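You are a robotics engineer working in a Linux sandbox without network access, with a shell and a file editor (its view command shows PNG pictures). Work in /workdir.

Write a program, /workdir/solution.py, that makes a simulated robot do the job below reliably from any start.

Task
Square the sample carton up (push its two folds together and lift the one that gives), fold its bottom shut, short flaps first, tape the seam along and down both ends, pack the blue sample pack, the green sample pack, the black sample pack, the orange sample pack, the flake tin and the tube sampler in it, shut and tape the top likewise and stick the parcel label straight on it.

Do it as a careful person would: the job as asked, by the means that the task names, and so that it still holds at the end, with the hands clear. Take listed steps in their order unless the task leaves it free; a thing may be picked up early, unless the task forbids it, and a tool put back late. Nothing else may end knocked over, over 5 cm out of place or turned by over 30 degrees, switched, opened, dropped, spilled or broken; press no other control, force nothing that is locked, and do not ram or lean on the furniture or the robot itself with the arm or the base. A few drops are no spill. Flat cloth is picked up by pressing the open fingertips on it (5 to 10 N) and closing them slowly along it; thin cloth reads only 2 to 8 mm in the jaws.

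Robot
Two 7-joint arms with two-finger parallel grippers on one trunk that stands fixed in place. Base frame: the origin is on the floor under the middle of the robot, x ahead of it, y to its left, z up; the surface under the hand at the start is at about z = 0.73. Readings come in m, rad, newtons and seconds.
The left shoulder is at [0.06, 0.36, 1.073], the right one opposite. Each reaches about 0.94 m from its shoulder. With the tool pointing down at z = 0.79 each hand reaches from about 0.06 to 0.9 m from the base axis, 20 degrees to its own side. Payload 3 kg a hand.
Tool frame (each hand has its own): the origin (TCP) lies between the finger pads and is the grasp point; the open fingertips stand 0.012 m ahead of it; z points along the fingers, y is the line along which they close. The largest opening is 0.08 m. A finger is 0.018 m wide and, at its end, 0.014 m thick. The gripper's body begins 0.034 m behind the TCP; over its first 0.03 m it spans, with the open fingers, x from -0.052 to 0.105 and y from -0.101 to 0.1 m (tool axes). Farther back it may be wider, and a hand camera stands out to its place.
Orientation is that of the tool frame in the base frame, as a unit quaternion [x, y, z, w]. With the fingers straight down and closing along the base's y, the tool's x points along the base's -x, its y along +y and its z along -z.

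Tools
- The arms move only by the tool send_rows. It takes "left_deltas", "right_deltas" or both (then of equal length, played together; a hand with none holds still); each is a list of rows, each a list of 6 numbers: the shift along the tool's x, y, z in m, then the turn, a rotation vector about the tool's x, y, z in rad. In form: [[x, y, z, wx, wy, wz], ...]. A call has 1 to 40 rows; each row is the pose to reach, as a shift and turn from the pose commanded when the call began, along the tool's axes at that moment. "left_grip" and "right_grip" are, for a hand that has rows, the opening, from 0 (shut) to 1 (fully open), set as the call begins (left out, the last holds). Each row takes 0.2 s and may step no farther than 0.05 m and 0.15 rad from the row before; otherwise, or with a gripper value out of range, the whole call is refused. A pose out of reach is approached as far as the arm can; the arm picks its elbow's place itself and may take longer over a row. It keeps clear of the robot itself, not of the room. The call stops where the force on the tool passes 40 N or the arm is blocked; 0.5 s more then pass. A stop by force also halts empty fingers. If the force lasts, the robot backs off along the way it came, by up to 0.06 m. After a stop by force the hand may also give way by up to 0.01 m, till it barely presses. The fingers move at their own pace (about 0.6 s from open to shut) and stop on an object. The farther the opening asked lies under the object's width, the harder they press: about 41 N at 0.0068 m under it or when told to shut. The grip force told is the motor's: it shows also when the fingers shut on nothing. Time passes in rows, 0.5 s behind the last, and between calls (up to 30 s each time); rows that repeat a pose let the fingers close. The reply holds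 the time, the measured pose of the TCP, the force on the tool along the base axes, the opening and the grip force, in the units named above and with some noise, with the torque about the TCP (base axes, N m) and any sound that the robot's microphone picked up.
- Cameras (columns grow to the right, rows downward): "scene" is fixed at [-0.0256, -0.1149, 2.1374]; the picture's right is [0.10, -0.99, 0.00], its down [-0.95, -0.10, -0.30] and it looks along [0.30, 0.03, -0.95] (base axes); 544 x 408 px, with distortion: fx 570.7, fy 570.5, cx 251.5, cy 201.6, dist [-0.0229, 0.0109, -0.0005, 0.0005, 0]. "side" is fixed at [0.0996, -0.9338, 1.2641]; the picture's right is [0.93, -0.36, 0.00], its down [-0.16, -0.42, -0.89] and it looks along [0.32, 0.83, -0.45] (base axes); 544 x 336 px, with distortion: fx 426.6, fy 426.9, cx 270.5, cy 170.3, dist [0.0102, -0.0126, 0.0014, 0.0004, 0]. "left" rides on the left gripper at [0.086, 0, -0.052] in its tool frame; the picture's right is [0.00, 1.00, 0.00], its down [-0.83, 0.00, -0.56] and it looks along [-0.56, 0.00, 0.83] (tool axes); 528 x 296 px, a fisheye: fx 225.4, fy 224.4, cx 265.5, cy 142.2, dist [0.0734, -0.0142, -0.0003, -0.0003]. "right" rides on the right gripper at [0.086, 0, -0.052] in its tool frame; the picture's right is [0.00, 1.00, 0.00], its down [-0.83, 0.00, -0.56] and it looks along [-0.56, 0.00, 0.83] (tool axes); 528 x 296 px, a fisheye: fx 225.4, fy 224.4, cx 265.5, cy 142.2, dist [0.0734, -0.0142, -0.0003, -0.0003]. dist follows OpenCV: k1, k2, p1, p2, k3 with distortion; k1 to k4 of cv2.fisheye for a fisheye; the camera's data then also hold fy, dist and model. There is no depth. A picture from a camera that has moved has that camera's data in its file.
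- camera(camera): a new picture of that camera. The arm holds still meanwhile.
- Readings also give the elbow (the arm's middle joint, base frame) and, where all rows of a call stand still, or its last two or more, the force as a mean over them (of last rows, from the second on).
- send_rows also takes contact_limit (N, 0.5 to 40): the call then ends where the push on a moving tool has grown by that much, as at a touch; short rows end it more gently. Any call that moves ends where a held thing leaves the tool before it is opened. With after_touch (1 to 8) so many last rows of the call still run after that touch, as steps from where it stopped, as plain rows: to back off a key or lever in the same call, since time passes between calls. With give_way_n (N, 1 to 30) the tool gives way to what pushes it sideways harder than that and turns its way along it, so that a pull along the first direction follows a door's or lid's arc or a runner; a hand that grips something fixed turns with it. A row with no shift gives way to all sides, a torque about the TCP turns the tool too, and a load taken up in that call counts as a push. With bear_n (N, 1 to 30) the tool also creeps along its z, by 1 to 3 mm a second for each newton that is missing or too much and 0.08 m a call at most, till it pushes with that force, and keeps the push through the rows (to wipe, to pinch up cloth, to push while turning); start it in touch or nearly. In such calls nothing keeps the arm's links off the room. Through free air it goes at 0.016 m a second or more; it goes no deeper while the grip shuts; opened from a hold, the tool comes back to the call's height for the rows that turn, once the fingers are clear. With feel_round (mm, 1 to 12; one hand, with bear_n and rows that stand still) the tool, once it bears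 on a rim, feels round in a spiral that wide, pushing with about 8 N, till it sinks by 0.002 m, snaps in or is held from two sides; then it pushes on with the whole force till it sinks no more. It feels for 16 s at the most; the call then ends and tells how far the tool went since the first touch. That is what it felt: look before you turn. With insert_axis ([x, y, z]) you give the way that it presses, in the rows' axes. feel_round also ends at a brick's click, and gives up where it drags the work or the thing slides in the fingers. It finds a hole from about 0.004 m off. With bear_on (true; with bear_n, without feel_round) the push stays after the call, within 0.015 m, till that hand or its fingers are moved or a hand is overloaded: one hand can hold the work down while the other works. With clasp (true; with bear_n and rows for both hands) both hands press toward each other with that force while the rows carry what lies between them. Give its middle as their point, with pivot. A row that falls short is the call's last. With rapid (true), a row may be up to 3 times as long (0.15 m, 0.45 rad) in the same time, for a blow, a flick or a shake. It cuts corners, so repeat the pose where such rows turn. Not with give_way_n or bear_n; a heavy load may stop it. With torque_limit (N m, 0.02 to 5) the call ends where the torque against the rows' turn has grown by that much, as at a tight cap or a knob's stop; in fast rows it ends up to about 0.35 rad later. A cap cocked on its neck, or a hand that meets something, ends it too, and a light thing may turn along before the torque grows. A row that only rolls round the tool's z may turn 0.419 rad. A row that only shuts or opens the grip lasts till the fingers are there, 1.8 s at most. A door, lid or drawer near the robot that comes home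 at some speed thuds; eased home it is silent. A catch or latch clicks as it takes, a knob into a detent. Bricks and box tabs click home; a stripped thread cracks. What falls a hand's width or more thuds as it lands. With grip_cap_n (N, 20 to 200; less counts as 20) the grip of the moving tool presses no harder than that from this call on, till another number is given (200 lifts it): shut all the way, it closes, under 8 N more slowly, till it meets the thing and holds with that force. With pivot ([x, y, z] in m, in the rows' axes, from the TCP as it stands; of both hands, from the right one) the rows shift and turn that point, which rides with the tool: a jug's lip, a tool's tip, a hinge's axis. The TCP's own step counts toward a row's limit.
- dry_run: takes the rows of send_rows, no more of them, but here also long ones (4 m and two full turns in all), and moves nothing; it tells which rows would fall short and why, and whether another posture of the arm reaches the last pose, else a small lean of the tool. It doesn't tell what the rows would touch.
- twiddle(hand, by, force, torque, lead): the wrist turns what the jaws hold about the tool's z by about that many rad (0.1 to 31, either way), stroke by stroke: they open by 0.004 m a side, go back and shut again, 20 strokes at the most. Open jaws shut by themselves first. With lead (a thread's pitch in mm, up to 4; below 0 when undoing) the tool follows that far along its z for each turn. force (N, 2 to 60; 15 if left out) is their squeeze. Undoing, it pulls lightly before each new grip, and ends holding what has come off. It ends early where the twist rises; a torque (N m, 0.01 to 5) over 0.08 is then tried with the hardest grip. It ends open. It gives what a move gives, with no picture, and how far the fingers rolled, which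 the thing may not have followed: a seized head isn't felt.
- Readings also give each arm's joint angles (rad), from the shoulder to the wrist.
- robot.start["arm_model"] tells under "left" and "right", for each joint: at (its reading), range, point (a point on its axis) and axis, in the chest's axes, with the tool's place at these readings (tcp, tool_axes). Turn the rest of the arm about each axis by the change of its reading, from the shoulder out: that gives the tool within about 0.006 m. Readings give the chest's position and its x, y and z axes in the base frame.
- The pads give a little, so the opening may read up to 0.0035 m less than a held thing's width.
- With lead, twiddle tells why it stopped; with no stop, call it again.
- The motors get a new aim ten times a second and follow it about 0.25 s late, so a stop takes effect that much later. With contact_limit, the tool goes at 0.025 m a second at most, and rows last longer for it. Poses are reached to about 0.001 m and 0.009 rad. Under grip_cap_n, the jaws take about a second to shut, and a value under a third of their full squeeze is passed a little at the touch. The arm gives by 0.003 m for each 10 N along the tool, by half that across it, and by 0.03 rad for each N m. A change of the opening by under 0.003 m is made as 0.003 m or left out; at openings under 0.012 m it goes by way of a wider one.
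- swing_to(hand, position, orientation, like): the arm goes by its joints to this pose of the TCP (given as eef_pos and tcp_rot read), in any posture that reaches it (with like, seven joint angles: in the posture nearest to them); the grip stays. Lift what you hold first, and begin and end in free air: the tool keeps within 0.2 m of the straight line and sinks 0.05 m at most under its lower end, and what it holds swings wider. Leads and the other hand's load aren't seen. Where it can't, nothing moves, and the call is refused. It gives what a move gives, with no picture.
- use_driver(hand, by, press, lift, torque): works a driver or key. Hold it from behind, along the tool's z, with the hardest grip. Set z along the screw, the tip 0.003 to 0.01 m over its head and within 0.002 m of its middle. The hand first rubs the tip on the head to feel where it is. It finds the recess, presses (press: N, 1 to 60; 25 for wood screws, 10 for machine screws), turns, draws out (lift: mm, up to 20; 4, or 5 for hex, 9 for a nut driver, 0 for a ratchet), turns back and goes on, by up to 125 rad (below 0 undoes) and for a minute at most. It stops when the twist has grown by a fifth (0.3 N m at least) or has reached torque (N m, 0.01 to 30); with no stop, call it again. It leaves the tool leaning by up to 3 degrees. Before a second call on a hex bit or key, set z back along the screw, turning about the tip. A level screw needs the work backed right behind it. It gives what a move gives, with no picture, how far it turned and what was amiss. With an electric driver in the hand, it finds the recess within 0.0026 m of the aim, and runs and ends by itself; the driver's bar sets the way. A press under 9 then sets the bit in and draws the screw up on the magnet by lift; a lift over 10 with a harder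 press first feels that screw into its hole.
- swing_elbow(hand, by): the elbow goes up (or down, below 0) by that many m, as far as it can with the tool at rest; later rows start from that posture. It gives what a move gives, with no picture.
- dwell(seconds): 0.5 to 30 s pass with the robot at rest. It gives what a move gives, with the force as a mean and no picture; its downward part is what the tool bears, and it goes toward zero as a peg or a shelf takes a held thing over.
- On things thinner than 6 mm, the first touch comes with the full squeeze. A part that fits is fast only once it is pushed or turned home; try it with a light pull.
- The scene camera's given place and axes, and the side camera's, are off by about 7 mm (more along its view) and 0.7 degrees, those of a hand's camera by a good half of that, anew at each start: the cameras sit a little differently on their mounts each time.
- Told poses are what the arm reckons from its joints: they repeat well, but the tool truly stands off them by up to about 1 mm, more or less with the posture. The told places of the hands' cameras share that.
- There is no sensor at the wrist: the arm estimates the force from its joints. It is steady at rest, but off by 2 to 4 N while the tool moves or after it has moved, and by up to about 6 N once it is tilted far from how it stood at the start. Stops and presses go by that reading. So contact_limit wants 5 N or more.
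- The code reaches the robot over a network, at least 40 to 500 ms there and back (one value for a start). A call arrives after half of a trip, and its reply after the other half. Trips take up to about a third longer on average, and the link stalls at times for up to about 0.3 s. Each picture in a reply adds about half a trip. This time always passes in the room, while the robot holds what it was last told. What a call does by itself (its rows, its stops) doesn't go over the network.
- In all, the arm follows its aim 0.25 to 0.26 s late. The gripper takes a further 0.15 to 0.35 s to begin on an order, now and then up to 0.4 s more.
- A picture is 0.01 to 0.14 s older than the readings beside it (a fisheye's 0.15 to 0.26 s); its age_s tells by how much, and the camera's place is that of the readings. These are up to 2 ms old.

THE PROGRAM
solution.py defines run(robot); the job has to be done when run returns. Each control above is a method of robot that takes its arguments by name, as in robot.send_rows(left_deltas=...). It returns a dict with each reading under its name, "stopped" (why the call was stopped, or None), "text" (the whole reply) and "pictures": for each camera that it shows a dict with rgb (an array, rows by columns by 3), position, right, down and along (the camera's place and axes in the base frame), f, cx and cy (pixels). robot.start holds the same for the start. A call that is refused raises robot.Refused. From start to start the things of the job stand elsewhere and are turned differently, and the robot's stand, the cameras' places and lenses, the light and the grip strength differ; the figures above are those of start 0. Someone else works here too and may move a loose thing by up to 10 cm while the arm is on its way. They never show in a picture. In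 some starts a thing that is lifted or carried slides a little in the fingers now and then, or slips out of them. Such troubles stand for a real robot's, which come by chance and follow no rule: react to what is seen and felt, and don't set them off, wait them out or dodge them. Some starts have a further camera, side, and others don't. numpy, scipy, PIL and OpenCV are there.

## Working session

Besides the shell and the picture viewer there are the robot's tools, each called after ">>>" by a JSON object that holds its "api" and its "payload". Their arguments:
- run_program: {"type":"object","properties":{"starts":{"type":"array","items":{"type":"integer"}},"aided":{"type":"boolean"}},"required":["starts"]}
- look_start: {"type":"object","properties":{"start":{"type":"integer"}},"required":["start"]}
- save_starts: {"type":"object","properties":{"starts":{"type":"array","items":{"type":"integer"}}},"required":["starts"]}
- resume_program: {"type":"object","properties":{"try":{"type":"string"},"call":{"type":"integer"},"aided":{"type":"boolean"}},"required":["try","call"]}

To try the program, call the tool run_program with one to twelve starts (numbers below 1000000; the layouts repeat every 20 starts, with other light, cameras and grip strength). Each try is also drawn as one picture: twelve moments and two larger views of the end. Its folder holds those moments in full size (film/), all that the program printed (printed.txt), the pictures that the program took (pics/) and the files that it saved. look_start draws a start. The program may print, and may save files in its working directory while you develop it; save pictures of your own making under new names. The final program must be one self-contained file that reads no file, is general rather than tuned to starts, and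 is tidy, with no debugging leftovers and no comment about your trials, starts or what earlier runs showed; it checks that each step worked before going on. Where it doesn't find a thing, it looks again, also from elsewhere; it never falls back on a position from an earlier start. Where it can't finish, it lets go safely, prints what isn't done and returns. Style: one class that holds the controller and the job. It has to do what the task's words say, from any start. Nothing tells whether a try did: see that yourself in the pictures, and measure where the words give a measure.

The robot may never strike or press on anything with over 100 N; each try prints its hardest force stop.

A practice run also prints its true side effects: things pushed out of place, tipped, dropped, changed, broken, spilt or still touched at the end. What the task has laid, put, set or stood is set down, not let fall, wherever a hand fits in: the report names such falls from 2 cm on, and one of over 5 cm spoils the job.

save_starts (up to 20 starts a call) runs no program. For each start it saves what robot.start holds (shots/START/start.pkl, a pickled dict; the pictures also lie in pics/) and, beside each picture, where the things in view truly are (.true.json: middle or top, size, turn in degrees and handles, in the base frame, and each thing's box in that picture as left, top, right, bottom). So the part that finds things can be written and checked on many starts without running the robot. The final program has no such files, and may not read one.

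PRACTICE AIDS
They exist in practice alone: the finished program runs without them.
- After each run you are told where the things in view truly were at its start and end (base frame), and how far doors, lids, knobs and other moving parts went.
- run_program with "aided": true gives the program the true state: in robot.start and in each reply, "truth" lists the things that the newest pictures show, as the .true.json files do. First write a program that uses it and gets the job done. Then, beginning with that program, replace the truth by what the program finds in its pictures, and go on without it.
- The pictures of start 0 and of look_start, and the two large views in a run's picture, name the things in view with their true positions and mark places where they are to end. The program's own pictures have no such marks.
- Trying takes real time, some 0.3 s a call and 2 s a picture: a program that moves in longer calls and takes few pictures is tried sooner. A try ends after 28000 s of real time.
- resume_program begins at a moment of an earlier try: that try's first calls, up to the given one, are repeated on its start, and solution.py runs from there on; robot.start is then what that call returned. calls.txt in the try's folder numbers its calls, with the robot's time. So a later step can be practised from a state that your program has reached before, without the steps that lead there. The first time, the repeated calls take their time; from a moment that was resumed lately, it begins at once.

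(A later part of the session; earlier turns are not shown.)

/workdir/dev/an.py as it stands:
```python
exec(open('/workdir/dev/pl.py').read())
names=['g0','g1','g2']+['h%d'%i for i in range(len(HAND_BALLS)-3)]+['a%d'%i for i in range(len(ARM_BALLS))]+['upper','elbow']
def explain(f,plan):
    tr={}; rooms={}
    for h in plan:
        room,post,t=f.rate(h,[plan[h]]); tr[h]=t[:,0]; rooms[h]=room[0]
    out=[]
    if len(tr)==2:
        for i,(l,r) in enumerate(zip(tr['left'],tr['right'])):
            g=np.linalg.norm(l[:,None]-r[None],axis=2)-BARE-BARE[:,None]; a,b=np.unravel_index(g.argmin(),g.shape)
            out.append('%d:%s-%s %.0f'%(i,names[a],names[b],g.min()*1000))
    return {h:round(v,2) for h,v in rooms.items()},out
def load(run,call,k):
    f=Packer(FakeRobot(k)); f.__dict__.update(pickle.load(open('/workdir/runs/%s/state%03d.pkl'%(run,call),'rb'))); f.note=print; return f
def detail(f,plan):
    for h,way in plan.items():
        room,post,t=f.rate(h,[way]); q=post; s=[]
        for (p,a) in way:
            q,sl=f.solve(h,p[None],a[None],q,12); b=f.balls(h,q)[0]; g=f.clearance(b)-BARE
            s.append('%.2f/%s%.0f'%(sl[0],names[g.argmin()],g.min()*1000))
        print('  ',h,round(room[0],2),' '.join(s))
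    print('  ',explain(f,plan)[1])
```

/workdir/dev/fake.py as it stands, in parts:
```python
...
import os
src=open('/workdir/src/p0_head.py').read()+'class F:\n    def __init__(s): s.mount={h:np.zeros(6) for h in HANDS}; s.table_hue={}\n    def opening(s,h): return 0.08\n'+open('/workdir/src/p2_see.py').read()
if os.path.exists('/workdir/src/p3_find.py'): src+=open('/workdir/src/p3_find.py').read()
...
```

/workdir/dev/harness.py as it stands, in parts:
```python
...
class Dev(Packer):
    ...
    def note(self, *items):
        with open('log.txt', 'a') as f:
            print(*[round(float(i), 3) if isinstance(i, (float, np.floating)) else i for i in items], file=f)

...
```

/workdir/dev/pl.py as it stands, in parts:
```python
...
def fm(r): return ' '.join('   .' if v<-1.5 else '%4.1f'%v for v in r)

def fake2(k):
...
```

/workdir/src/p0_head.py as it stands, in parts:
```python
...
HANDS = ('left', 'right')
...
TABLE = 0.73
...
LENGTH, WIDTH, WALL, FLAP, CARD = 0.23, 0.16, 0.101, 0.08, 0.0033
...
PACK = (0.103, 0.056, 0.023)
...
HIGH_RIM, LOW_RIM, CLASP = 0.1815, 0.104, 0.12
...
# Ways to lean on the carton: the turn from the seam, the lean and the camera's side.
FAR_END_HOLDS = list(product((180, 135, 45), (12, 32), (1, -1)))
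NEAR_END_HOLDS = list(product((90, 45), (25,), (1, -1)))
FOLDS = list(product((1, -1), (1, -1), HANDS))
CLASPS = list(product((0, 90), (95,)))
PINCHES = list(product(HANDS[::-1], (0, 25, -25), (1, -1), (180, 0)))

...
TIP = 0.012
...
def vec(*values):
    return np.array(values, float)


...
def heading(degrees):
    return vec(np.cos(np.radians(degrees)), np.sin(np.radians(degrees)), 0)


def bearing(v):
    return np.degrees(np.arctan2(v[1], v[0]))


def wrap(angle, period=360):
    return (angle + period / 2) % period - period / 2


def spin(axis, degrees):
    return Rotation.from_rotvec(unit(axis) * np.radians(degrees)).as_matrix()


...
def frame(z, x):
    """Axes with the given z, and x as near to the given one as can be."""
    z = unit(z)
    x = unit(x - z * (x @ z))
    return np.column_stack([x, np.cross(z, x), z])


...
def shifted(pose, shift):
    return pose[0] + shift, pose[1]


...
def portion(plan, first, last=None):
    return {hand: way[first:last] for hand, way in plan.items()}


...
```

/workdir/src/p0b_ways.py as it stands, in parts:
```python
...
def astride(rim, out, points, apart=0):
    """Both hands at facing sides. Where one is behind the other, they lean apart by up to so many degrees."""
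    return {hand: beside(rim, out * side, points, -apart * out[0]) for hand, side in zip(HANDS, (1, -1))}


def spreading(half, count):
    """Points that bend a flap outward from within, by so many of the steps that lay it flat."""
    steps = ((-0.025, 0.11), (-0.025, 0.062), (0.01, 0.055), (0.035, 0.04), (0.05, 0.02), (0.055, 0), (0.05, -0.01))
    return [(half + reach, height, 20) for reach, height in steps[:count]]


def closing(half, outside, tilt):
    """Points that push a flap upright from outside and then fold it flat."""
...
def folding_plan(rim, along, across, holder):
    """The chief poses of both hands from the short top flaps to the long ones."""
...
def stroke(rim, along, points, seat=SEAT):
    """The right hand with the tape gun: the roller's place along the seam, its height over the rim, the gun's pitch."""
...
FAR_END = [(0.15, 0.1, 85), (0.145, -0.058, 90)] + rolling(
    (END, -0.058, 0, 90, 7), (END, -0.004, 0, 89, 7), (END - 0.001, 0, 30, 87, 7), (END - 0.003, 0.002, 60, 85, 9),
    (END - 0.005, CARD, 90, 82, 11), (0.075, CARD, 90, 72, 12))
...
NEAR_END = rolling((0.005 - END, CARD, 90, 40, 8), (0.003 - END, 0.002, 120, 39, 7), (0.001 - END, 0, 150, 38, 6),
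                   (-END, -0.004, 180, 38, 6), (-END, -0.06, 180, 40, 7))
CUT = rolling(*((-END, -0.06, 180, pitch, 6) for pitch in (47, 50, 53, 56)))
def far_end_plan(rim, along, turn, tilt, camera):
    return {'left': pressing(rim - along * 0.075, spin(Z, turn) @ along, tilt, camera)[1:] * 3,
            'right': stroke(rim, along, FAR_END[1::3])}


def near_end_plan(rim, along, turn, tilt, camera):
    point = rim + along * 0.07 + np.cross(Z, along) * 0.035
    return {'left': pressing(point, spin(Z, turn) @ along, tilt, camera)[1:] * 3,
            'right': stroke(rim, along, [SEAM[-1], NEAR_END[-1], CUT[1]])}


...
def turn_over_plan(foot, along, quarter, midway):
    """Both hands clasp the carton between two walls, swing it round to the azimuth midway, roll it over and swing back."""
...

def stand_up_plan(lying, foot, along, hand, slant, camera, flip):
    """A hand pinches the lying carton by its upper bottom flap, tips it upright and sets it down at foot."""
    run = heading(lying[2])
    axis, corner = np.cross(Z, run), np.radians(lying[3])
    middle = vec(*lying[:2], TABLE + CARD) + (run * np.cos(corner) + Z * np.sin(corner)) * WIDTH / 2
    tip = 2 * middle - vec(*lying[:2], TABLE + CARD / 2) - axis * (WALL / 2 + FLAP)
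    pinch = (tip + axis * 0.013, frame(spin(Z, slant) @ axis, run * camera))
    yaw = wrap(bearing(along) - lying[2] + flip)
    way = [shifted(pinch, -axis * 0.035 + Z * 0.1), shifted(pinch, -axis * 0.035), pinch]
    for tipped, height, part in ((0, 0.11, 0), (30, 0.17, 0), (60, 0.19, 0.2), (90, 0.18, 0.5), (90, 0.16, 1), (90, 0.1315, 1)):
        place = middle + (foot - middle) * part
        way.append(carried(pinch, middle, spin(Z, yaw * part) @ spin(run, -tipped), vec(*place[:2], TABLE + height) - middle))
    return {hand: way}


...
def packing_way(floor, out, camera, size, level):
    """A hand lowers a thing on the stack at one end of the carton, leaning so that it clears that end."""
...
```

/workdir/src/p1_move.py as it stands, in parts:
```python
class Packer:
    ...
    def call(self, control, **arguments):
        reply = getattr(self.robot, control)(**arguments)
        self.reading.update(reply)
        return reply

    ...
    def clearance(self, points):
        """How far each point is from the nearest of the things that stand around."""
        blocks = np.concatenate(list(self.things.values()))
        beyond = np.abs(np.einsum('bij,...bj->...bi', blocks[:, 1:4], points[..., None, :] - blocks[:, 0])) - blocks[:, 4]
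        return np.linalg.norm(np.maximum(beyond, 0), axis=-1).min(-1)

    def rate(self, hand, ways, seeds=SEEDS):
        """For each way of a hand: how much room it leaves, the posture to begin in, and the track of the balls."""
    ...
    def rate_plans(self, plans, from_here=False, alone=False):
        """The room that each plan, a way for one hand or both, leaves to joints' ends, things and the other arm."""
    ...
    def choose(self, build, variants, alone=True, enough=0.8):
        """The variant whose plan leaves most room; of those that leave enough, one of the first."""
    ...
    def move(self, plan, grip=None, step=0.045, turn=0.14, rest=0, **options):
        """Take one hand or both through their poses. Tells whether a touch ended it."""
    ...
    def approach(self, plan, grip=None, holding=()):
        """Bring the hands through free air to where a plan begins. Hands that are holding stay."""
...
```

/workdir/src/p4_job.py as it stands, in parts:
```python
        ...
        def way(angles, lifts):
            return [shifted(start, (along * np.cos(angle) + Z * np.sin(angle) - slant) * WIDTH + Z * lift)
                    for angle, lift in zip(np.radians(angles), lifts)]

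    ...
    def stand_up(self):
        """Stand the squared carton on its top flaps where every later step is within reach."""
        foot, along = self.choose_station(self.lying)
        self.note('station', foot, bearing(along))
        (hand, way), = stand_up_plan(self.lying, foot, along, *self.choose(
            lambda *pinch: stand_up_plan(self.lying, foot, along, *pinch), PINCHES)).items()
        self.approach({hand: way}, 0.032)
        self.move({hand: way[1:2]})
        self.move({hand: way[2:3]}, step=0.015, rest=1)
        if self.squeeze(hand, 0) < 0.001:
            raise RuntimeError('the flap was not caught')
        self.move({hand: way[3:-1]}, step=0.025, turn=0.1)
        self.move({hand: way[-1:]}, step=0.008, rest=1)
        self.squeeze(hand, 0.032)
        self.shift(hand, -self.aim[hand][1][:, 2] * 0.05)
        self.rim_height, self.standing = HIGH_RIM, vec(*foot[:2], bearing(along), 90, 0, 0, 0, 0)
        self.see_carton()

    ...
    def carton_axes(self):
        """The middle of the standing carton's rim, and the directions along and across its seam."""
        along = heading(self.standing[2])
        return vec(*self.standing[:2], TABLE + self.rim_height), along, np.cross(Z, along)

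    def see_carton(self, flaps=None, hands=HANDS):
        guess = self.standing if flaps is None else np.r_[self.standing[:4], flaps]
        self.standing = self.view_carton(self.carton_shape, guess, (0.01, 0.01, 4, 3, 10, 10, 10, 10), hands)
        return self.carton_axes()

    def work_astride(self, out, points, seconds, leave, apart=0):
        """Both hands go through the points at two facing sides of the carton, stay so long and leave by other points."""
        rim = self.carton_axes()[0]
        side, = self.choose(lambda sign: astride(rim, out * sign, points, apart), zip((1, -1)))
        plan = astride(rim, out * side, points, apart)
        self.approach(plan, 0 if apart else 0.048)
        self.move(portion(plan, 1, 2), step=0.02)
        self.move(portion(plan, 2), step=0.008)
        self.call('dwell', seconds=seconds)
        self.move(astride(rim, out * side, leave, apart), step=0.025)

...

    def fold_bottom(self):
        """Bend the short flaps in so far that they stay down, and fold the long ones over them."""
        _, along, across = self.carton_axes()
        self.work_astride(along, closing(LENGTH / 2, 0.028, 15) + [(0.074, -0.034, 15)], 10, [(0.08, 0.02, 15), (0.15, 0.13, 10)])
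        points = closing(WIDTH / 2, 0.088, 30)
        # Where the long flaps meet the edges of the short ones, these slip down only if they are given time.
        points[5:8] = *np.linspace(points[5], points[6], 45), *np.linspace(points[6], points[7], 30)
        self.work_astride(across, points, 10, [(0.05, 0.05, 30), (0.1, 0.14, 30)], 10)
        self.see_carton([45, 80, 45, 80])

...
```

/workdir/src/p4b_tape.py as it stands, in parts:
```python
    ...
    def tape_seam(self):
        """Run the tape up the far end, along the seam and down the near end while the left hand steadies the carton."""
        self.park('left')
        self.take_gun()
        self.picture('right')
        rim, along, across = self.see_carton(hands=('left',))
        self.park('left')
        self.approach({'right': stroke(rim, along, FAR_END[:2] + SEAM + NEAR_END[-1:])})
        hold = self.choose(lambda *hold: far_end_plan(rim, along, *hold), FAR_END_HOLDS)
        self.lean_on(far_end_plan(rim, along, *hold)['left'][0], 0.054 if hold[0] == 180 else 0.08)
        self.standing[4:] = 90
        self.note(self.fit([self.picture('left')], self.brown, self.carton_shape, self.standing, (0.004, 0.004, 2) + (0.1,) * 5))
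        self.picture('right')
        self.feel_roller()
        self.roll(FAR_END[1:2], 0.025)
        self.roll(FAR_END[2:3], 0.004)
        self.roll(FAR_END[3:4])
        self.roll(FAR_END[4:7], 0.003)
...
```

```bash
cd /workdir; cat > /tmp/t.py <<'EOF'
exec(open('/workdir/dev/an.py').read())
f=fake2(6); foot=vec(0.43,-0.08,TABLE)
for psi,q in ((50,0),(50,90)):
    plan=turn_over_plan(foot,heading(psi),q,95); print(psi,q)
    detail(f,{h:w[:4]+w[8:9]+w[-4:] for h,w in plan.items()})
    for h in HANDS: print(h,[f.rate(h,[[p]])[0][0].round(2) for p in plan[h][:3]+plan[h][-3:]], f.rate(h,[[plan[h][0]]])[1], f.rate(h,[[plan[h][-1]]])[1])
print(f.arms['left']['range'].T)
print('far end, pure straddle')
for W in ((0.43,-0.08),(0.38,-0.02),(0.5,-0.08)):
  for rimh in (HIGH_RIM,LOW_RIM):
    print(W,rimh)
    for hold in product((180,),(0,12,30),(1,-1)):
        print(hold,fm([f.rate_plans([far_end_plan(vec(*W,TABLE+rimh),heading(psi),*hold)])[0][0] for psi in range(20,101,10)]))
EOF
python3 /tmp/t.py
```

```text
50 0
   left 1.0 1.11/h1331 1.10/h1351 0.46/h1351 0.49/h1369 0.41/h647 0.47/h1257 0.52/h1238 1.07/h1248 1.02/h1228
   right -2.0 -1.00/h1337 -1.00/h1362 0.32/h1365 0.45/h1381 0.52/h1679 0.40/h1294 0.48/h1278 0.06/h1283 0.09/h1262
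   ['0:h12-h12 293', '1:h12-h12 270', '2:h12-h12 293', '3:h12-h12 293', '4:h0-h6 329', '5:h13-h13 230', '6:h13-h13 230', '7:h13-h13 230', '8:h13-h13 230']
left [np.float64(1.0), np.float64(1.0), np.float64(1.0), np.float64(1.0), np.float64(1.0), np.float64(1.0)] [[ 0.112  0.601  0.309  1.934  0.817  1.149 -2.421]] [[0.195 0.712 0.223 1.888 0.863 1.118 0.64 ]]
right [np.float64(0.07), np.float64(-2.0), np.float64(1.0), np.float64(1.0), np.float64(0.18), np.float64(0.28)] [[ 0.395 -0.139  0.061  3.016  2.61   0.728 -2.97 ]] [[ 0.008  0.156  0.359  2.953  2.652  0.897 -0.035]]
50 90
   left -2.0 0.00/h1363 0.01/h1377 0.43/h1351 0.06/h1378 -1.00/a04 0.00/h1267 0.24/h1239 -1.00/h060 -1.00/h037
   right 1.0 1.02/h1371 1.03/h1391 0.43/h1387 0.50/h13107 0.52/h087 0.40/h0106 0.49/h1278 1.08/h1283 1.07/h1262
   ['0:h12-h12 223', '1:h12-h12 223', '2:h12-h12 223', '3:h12-h12 223', '4:h0-h6 257', '5:h13-h13 160', '6:h13-h13 160', '7:h13-h13 242', '8:h13-h13 242']
left [np.float64(0.31), np.float64(0.38), np.float64(1.0), np.float64(1.0), np.float64(0.28), np.float64(0.2)] [[ 0.745  0.17   0.183  2.581 -2.771  0.592 -3.347]] [[ 0.48   0.371  0.424  2.56  -2.802  0.765 -0.271]]
right [np.float64(1.0), np.float64(1.0), np.float64(1.0), np.float64(1.0), np.float64(1.0), np.float64(1.0)] [[ 0.125  0.537  0.082  1.979  0.675  1.385 -2.633]] [[0.114 0.659 0.101 1.946 0.671 1.307 0.465]]
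[[-2.862 -1.728 -2.862  0.105 -2.862 -0.576 -3.648]
 [ 2.862  1.728  2.862  3.037  2.862  3.124  2.077]]
far end, pure straddle
(0.43, -0.08) 0.1815
(180, 0, 1)  0.6  0.6  0.6  0.6  0.2 -0.9    .    .    .
(180, 0, -1)  0.6  0.6  0.6  0.6  0.2 -0.9    .    .    .
(180, 12, 1)  1.0  1.0  0.8  0.4 -0.8 -1.5 -1.4    .    .
(180, 12, -1)  1.0  1.0  1.0  0.4 -0.8 -1.5    .    .    .
(180, 30, 1)  0.4  0.1  0.1 -0.1 -1.2 -1.5    .    .    .
(180, 30, -1)  1.0  1.0  1.0 -0.1 -1.2 -1.5    .    .    .
(0.43, -0.08) 0.104
(180, 0, 1)  0.6  0.6  0.6  0.6  0.6 -0.0 -0.8 -0.9 -1.1
(180, 0, -1)  0.6  0.6  0.6  0.6  0.6 -0.0 -0.8 -1.2    .
(180, 12, 1)  1.0  1.0  1.0  0.9 -0.2 -0.9 -1.0    .    .
(180, 12, -1)  1.0  1.0  1.0  1.0 -0.2 -0.9 -1.0    .    .
(180, 30, 1)  1.0  1.0  0.7  0.5  0.2 -0.7    .    .    .
(180, 30, -1)  1.0  1.0  1.0  1.0  0.2 -0.7    .    .    .
(0.38, -0.02) 0.1815
(180, 0, 1)  0.6  0.6  0.6  0.6  0.2  0.1 -0.9    .    .
(180, 0, -1)  0.6  0.6  0.6  0.6  0.6  0.1 -0.9    .    .
(180, 12, 1)  1.0  1.0  1.0  1.0  0.3 -0.9 -1.5 -1.4    .
(180, 12, -1)  1.0  1.0  1.0  1.0  0.3 -0.9 -1.5 -1.4    .
(180, 30, 1)  1.0  1.0  0.8  0.6 -0.2 -1.3    .    .    .
(180, 30, -1)  1.0  1.0  1.0  1.0 -0.2 -1.3    .    .    .
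(0.38, -0.02) 0.104
(180, 0, 1)  0.6  0.6  0.6  0.6  0.6  0.6 -0.1 -0.9 -1.1
(180, 0, -1)  0.6  0.6  0.6  0.6  0.6  0.6 -0.1 -0.9 -1.1
(180, 12, 1)  1.0  1.0  0.7  0.7  0.6 -0.2 -1.0 -1.0    .
(180, 12, -1)  1.0  1.0  1.0  1.0  0.9 -0.2 -1.0 -1.1    .
(180, 30, 1)  1.0  0.9  0.7  0.4  0.4  0.0 -0.8    .    .
(180, 30, -1)  1.0  1.0  1.0  1.0  1.0  0.0 -0.8    .    .
(0.5, -0.08) 0.1815
(180, 0, 1)  0.6  0.6  0.6  0.4 -1.0    .    .    .    .
(180, 0, -1)  0.6  0.6  0.6  0.4 -1.0    .    .    .    .
(180, 12, 1)  1.0  1.0  1.0 -0.2    .    .    .    .    .
(180, 12, -1)  1.0  1.0  1.0 -0.2    .    .    .    .    .
(180, 30, 1)  1.0  0.6 -0.3    .    .    .    .    .    .
(180, 30, -1)  1.0  1.0 -0.3    .    .    .    .    .    .
(0.5, -0.08) 0.104
(180, 0, 1)  0.6  0.3 -0.2 -0.4 -1.2    .    .    .    .
(180, 0, -1)  0.6  0.3 -0.2 -0.4 -1.1    .    .    .    .
(180, 12, 1)  1.0  0.3 -0.2 -0.4    .    .    .    .    .
(180, 12, -1)  1.0  0.3 -0.2 -0.4    .    .    .    .    .
(180, 30, 1)  1.0  0.3 -0.2    .    .    .    .    .    .
(180, 30, -1)  1.0  0.3 -0.2    .    .    .    .    .    .
```

```bash
cd /workdir; cat > /tmp/t.py <<'EOF'
exec(open('/workdir/dev/an.py').read())
CLASP=0.095
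def clasp_pose(point, out, up, tilt, camera):
    axes = frame(-out * np.cos(np.radians(tilt)) - up * np.sin(np.radians(tilt)), up * camera)
    edge = 0.009 * np.sign(tilt)
    return point + up * edge - axes @ vec(edge * camera, 0, TIP), axes
def turn_over_plan(foot, along, quarter, midway, camera, steep):
    half, depth = (vec(LENGTH, WIDTH) / 2 + CARD)[::-1 if quarter % 180 else 1]
    azimuth = bearing(along) + quarter
    swing = wrap(midway - azimuth)
    steps = [(0, CLASP, 0, steep), (0, CLASP, swing * 0.4, steep), (0, CLASP, swing, 35)]
    for angle in range(0, 181, 30):
        cosine, sine = np.cos(np.radians(angle)), np.sin(np.radians(angle))
        lowest = max(CLASP * cosine, (CLASP - WALL - FLAP) * cosine) + depth * sine
        steps.append((angle, max(lowest + 0.02, 0.19 * min(angle, 180 - angle, 60) / 60), swing, 35 * np.clip((90 - angle) / 70, -1, 1)))
    steps += [(180, WALL + FLAP + CARD - CLASP, swing * part, -tilt) for part, tilt in ((1, 35), (0.4, steep), (0, steep))]
    return {hand: [clasp_pose(foot + Z * height + heading(azimuth + turn) * half * side, heading(azimuth + turn) * side,
                              spin(heading(azimuth + turn), angle) @ Z, tilt, camera)
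                   for angle, height, turn, tilt in steps] for hand, side in zip(HANDS, (1, -1))}
import sys
for k,dx in eval(sys.argv[1]):
  f=fake2(k); foot=vec(f.places['board'][0]+dx,f.places['board'][1]-0.29,TABLE); print(k,foot,'psi 10..70')
  for v in product((0,90),(80,95),(1,-1),(50,)):
    print(v,fm(f.rate_plans([turn_over_plan(foot,heading(psi),*v) for psi in range(10,71,10)])[0]))
EOF
(python3 /tmp/t.py "((6,-0.05),(6,0.0))" > /tmp/a6 & python3 /tmp/t.py "((8,0.02),(0,0.04))" > /tmp/a8; wait); cat /tmp/a6 /tmp/a8
```

```text
6 [ 0.432 -0.078  0.73 ] psi 10..70
(0, 80, 1, 50)    .    .    .    .    .    .    .
(0, 80, -1, 50)    .    .    .    .  0.4  0.4  0.4
(0, 95, 1, 50)    .    .    .    .    .    .    .
(0, 95, -1, 50)    .    .    .    .  0.5  0.5  0.5
(90, 80, 1, 50)    .    .    .    .    .    .    .
(90, 80, -1, 50)  0.5  0.5  0.5    .    .    .    .
(90, 95, 1, 50)    .    .    .    .    .    .    .
(90, 95, -1, 50)  0.5  0.5  0.5    .    .    .    .
6 [ 0.482 -0.078  0.73 ] psi 10..70
(0, 80, 1, 50)    .    .    .    .    .    .    .
(0, 80, -1, 50)    .    .    .    .  0.5  0.5  0.5
(0, 95, 1, 50)    .    .    .    .    .    .    .
(0, 95, -1, 50)    .    .    .    .  0.5  0.5  0.5
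(90, 80, 1, 50)    .    .    .    .    .    .    .
(90, 80, -1, 50)  0.5  0.5  0.5  0.4  0.2  0.3  0.5
(90, 95, 1, 50)    .    .    .    .    .    .    .
(90, 95, -1, 50)  0.5  0.5  0.5  0.5  0.2  0.4  0.1
8 [ 0.401 -0.018  0.73 ] psi 10..70
(0, 80, 1, 50)    .    .    .    .    .    .    .
(0, 80, -1, 50)    .    .    .    .    .  0.2  0.2
(0, 95, 1, 50)    .    .    .    .    .    .    .
(0, 95, -1, 50)    .    .    .    .    .  0.4  0.4
(90, 80, 1, 50)    .    .    .    .    .    .    .
(90, 80, -1, 50)  0.3  0.3  0.3    .    .    .    .
(90, 95, 1, 50)    .    .    .    .    .    .    .
(90, 95, -1, 50)  0.5  0.5  0.5    .    .    .    .
0 [ 0.424 -0.046  0.73 ] psi 10..70
(0, 80, 1, 50)    .    .    .    .    .    .    .
(0, 80, -1, 50)    .    .    .    .  0.2  0.2  0.2
(0, 95, 1, 50)    .    .    .    .    .    .    .
(0, 95, -1, 50)    .    .    .    .  0.3  0.5  0.5
(90, 80, 1, 50)    .    .    .    .    .    .    .
(90, 80, -1, 50)  0.5  0.5  0.5    .    .    .    .
(90, 95, 1, 50)    .    .    .    .    .    .    .
(90, 95, -1, 50)  0.5  0.5  0.5    .    .    .    .
```

```bash
cd /workdir; python3 - <<'EOF'
p='src/p0_head.py'; s=open(p).read()
s=s.replace("FAR_END_HOLDS = list(product((180, 135, 45), (12, 32), (1, -1)))","FAR_END_HOLDS = [(180, 12, 1), (180, 12, -1), (180, 0, 1), (180, 0, -1), (180, 25, -1)]")
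s=s.replace("CLASPS = list(product((0, 90), (95,)))\n","")
open(p,'w').write(s)
p='src/p0b_ways.py'; s=open(p).read()
a=s.index('def turn_over_plan'); b=s.index('def stand_up_plan')
s=s[:a]+'''def turn_over_plan(foot, out, half, depth):
    """Both hands clasp the carton between two walls, the left at out, and roll it over."""
    steps = [(0, CLASP, 0.04), (0, CLASP, 0.008), (0, CLASP, 0)]
    for angle in range(0, 181, 15):
        cosine, sine = np.cos(np.radians(angle)), np.sin(np.radians(angle))
        lowest = max(CLASP * cosine, (CLASP - WALL - FLAP) * cosine) + depth * sine
        steps.append((angle, max(lowest + 0.02, 0.19 * min(angle, 180 - angle, 60) / 60), 0))
    steps += [(180, WALL + FLAP + CARD - CLASP, gap) for gap in (0, 0.04)]
    return {hand: [clasp_pose(foot + Z * height + out * (half + gap) * side, out * side, spin(out, angle) @ Z,
                              35 * np.clip((90 - angle) / 70, -1, 1))
                   for angle, height, gap in steps] for hand, side in zip(HANDS, (1, -1))}


'''+s[b:]
open(p,'w').write(s)

p='src/p4_job.py'; s=open(p).read()
a=s.index('    def work_astride'); b=s.index('    def fold_bottom')
s=s[:a]+'''    def work_astride(self, turn, points, seconds, leave, apart=0, goal=None):
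        """Both hands go through the points at two facing sides of the carton, stay so long and leave by other points.

        With a goal, they slide the carton there before they leave.
        """
        def build(side, *stages):
            plans = [astride(vec(*place[:2], TABLE + self.rim_height), heading(place[2] + side), points, apart) for place, points in stages]
            return {hand: [pose for plan in plans for pose in plan[hand]] for hand in HANDS}

        start = self.standing[:3].copy()
        goal = start if goal is None else vec(*goal[:2], start[2] + wrap(goal[2] - start[2], 180))
        slide = [(place, points[-1:]) for place in np.linspace(start, goal, 6)[1:] if (goal != start).any()]
        side, = self.choose(lambda side: build(side, (start, points), *slide), zip((turn, turn + 180)))
        plan = build(side, (start, points))
        self.approach(build(side, (start, points), *slide), 0 if apart else 0.048)
        self.move(portion(plan, 1, 2), step=0.02)
        self.move(portion(plan, 2), step=0.008)
        self.call('dwell', seconds=seconds)
        if slide:
            self.move(build(side, *slide), step=0.008, turn=0.05, rest=1)
            self.standing[:3] = goal
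        self.move(build(side, (goal, leave)), step=0.025)

    def spread_long_flaps(self):
        """Bend the long flaps outward, so that they stay out of the way, and bring the carton to its station by them."""
        self.work_astride(90, spreading(WIDTH / 2, 7), 1, [(0.13, 0.13, 20)], goal=self.station)
        self.see_carton([-52, self.standing[5], -52, self.standing[7]])

'''+s[b:]
s=s.replace("        _, along, across = self.carton_axes()\n        self.work_astride(along, closing","        self.work_astride(0, closing").replace("self.work_astride(across, points, 10,","self.work_astride(90, points, 10,")
s=s.replace('''        foot, along = self.choose_station(self.lying)
        self.note('station', foot, bearing(along))
''','''        self.station = self.choose_station(self.lying)
        foot, along = vec(*self.station[:2], TABLE), heading(self.station[2])
''')
open(p,'w').write(s)
open('src/p5_station.py','w').write('''    def free_feet(self):
        """Places between the board and the gun where the carton can stand and turn."""
        board, gun = self.places['board'], self.places['gun']
        feet = [vec(x, y, TABLE) for x in board[0] + np.arange(-0.075, 0.07, 0.025)
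                for y in np.arange(board[1] - 0.25, gun[1] + 0.2, -0.025)]
        ring = np.array([heading(angle) * 0.147 + Z * 0.035 for angle in range(0, 360, 10)])
        return [foot for foot in feet if self.clearance(foot + ring).min() > 0.005]

    def choose_station(self, lying):
        """Where the carton is to stand and how it is turned, so that every later step is within reach."""
        def stages(foot, along):
            across, rims = np.cross(Z, along), (foot + Z * LOW_RIM, foot + Z * HIGH_RIM)
            yield [{'right': stroke(rims[0], along, [FAR_END[1], FAR_END[-1], NEAR_END[-1], CUT[1]])}]
            for rim in rims:
                yield [far_end_plan(rim, along, *hold) for hold in FAR_END_HOLDS]
                yield [near_end_plan(rim, along, *hold) for hold in NEAR_END_HOLDS]
            yield [folding_plan(rims[0], along * end, across * side, holder) for end, side, holder in FOLDS]
            yield [astride(rims[1], across * side, closing(WIDTH / 2, 0.088, 30)[1::3], 10) for side in (1, -1)]
            for rim in rims:
                yield [astride(rim, across * side, spreading(WIDTH / 2, 7)[1::5]) for side in (1, -1)]
                yield [astride(rim, along * side, closing(LENGTH / 2, 0.058, 15)[1::3]) for side in (1, -1)]
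            for side in (1, -1):
                yield [{'left': packing_way(foot + Z * 2 * CARD, along * side, across * other, PACK, 0)} for other in (1, -1)]
            yield [stand_up_plan(lying, foot, along, *pinch) for pinch in PINCHES if pinch[0] == 'right']

        stations = list(product(self.free_feet(), range(15, 70, 5)))
        plans, room, log = [stages(foot, heading(yaw)) for foot, yaw in stations], np.ones(len(stations)), []
        kept = np.arange(len(stations))
        while (options := [next(plans[index], None) for index in kept])[0]:
            rooms = self.rate_plans(sum(options, []), alone=True)[0].reshape(len(kept), -1).max(1)
            room[kept] = np.minimum(room[kept], rooms) + 0.02 * rooms
            log.append(dict(zip(kept, rooms)))
            kept = kept[np.argsort(-room[kept])][:max(8, int(min(len(kept) * 0.6, (room[kept] > 0.1).sum())))]
        self.note('stations', len(stations), stations[kept[0]], np.array([l[kept[0]] for l in log]).round(1))
        foot, yaw = stations[kept[0]]
        return vec(*foot[:2], yaw)
''')
p='src/p4b_tape.py'; s=open(p).read()
s=s.replace("0.054 if hold[0] == 180 else 0.08)","0.054)")
s+='''    # ------------------------------------------------------------------ turning over

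    def turn_over(self):
        """Slide the carton round till two walls face the hands, clasp it between them and roll it over."""
        def build(foot, azimuth, quarter):
            return turn_over_plan(foot, heading(azimuth), *(vec(LENGTH, WIDTH) / 2 + CARD)[::-1 if quarter else 1])

        feet = sorted(self.free_feet(), key=lambda foot: np.linalg.norm(foot[:2] - self.standing[:2]))
        foot, azimuth, quarter = self.choose(lambda *clasp: {hand: way[::3] for hand, way in build(*clasp).items()},
                                             product(feet, (90, 80, 100), (0, 90)), enough=0.45)
        self.work_astride(0, [(0.085, height, 15) for height in (0.1, 0.015, CARD - 0.003)], 0.5, [(0.1, 0.1, 15)],
                          goal=vec(*foot[:2], azimuth - quarter))
        self.see_carton([90] * 4)
        azimuth += wrap(self.standing[2] - azimuth, 90)
        plan = build(vec(*self.standing[:2], TABLE), azimuth, quarter)
        self.approach({hand: [shifted(way[0], Z * 0.15), *way] for hand, way in plan.items()}, 0.056)
        self.move(portion(plan, 0, 2), step=0.02)
        self.move(portion(plan, 2, 3), step=0.004, rest=10, bear_n=10, clasp=True)
        self.move(portion(plan, 3, 4), step=0.006, bear_n=10, clasp=True)
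        self.move(portion(plan, 4, 10), step=0.015, turn=0.08, bear_n=10, clasp=True)
        self.move(portion(plan, 10, -2), step=0.015, turn=0.08, bear_n=10, clasp=True)
        self.move(portion(plan, -2, -1), step=0.005, rest=1, bear_n=10, clasp=True)
        self.move(portion(plan, -1), step=0.01)
        self.move({hand: [shifted(way[-1], Z * 0.2)] for hand, way in plan.items()})
        self.rim_height = LOW_RIM
        self.see_carton([0] * 4)

'''
open(p,'w').write(s)
EOF
cat > dev/an7.py <<'EOF'
exec(open('/workdir/dev/an.py').read())
import sys
for k in eval(sys.argv[1]):
    f=fake2(k); t=time.time(); f.lying[3]=89; f.lying[:2]+=heading(f.lying[2])[:2]*0.03; print(k,end=' '); st=f.choose_station(f.lying)
    def build(foot, azimuth, quarter): return turn_over_plan(foot, heading(azimuth), *(vec(LENGTH, WIDTH) / 2 + CARD)[::-1 if quarter else 1])
    feet = sorted(f.free_feet(), key=lambda foot: np.linalg.norm(foot[:2] - st[:2]))
    f.choose(lambda *clasp: {hand: way[::3] for hand, way in build(*clasp).items()},product(feet, (90, 80, 100), (0, 90)), enough=0.45); print('   %.0fs'%(time.time()-t))
EOF
(python3 dev/an7.py "(0,2,3,4,5,6,8)" > /tmp/a6 2>&1 & python3 dev/an7.py "(9,12,13,15,17,18)" > /tmp/a8 2>&1; wait); cat /tmp/a6 /tmp/a8
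```

```text
0 stations 330 (array([ 0.359, -0.056,  0.73 ]), 55) [1.  1.  1.  0.9 1.  0.3 0.5 1.  0.5 0.5 0.4 1.  1.  1. ]
choose (array([ 0.359, -0.056,  0.73 ]), 100, 90) 0.5058464525320365 0.7057478767857333
   13s
2 stations 297 (array([ 0.346, -0.024,  0.73 ]), 60) [1.  1.  1.  0.9 0.9 0.6 0.2 1.  0.3 0.8 0.3 1.  1.  1. ]
choose (array([ 0.371, -0.024,  0.73 ]), 90, 0) 0.48464806657369114 0.4963904274732863
   8s
3 stations 374 (array([ 0.454, -0.015,  0.73 ]), 40) [1.  1.  1.  1.  1.  0.6 0.8 0.6 0.4 0.6 0.5 1.  1.  1. ]
choose (array([ 0.454, -0.015,  0.73 ]), 90, 0) 1.0 1.0
   18s
4 stations 264 (array([ 0.387, -0.098,  0.73 ]), 50) [1.  1.  1.  0.9 1.  0.4 1.  1.  0.7 0.8 0.5 1.  1.  1. ]
choose (array([ 0.387, -0.098,  0.73 ]), 90, 0) 0.5595897619408241 0.8373097303797614
   12s
5 stations 385 (array([ 0.329, -0.164,  0.73 ]), 55) [ 1.   1.   1.   1.   1.  -0.2  0.8  1.   0.3  1.   0.1  1.   1.   0.9]
choose (array([ 0.354, -0.164,  0.73 ]), 90, 0) 0.4413813426192611 0.5491212953811446
   13s
6 stations 396 (array([ 0.457, -0.063,  0.73 ]), 45) [1.  1.  1.  0.8 1.  0.8 1.  1.  0.7 0.9 0.3 1.  1.  1. ]
choose (array([ 0.457, -0.063,  0.73 ]), 90, 0) 1.0 1.0
   18s
8 stations 396 (array([ 0.381, -0.078,  0.73 ]), 50) [1.  1.  1.  1.  1.  0.4 0.8 1.  0.6 0.6 0.4 1.  1.  1. ]
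choose (array([ 0.381, -0.078,  0.73 ]), 90, 0) 0.4906943531941662 0.7761299753427261
   16s
9 stations 330 (array([ 0.573, -0.046,  0.73 ]), 15) [1.  1.  1.  1.  0.8 0.4 1.  1.  1.  1.  0.9 1.  1.  1. ]
choose (array([ 0.573, -0.046,  0.73 ]), 90, 0) 1.0 1.0
   5s
12 stations 330 (array([ 0.451, -0.012,  0.73 ]), 40) [1.  1.  1.  1.  1.  0.6 0.8 0.6 0.4 0.6 0.5 1.  1.  1. ]
choose (array([ 0.451, -0.012,  0.73 ]), 90, 0) 0.824167461202022 1.0
   16s
13 stations 429 (array([ 0.45 , -0.003,  0.73 ]), 40) [1.  1.  1.  1.  1.  0.5 0.7 0.6 0.5 0.5 0.5 1.  1.  1. ]
choose (array([ 0.45 , -0.003,  0.73 ]), 90, 0) 0.9468278967391264 1.0
   17s
15 stations 330 (array([0.47 , 0.006, 0.73 ]), 35) [1.  1.  1.  1.  0.9 0.7 0.9 1.  0.6 0.7 0.8 1.  1.  1. ]
choose (array([0.47 , 0.006, 0.73 ]), 90, 0) 1.0 1.0
   15s
17 stations 330 (array([ 0.563, -0.038,  0.73 ]), 15) [1.  1.  1.  1.  0.7 0.5 1.  1.  1.  1.  0.9 1.  1.  1. ]
choose (array([ 0.563, -0.038,  0.73 ]), 90, 0) 1.0 1.0
   5s
18 stations 330 (array([ 0.543, -0.02 ,  0.73 ]), 20) [1.  1.  1.  1.  0.8 0.5 0.9 1.  1.  1.  1.  1.  1.  1. ]
choose (array([ 0.543, -0.02 ,  0.73 ]), 90, 0) 1.0 1.0
   6s
```

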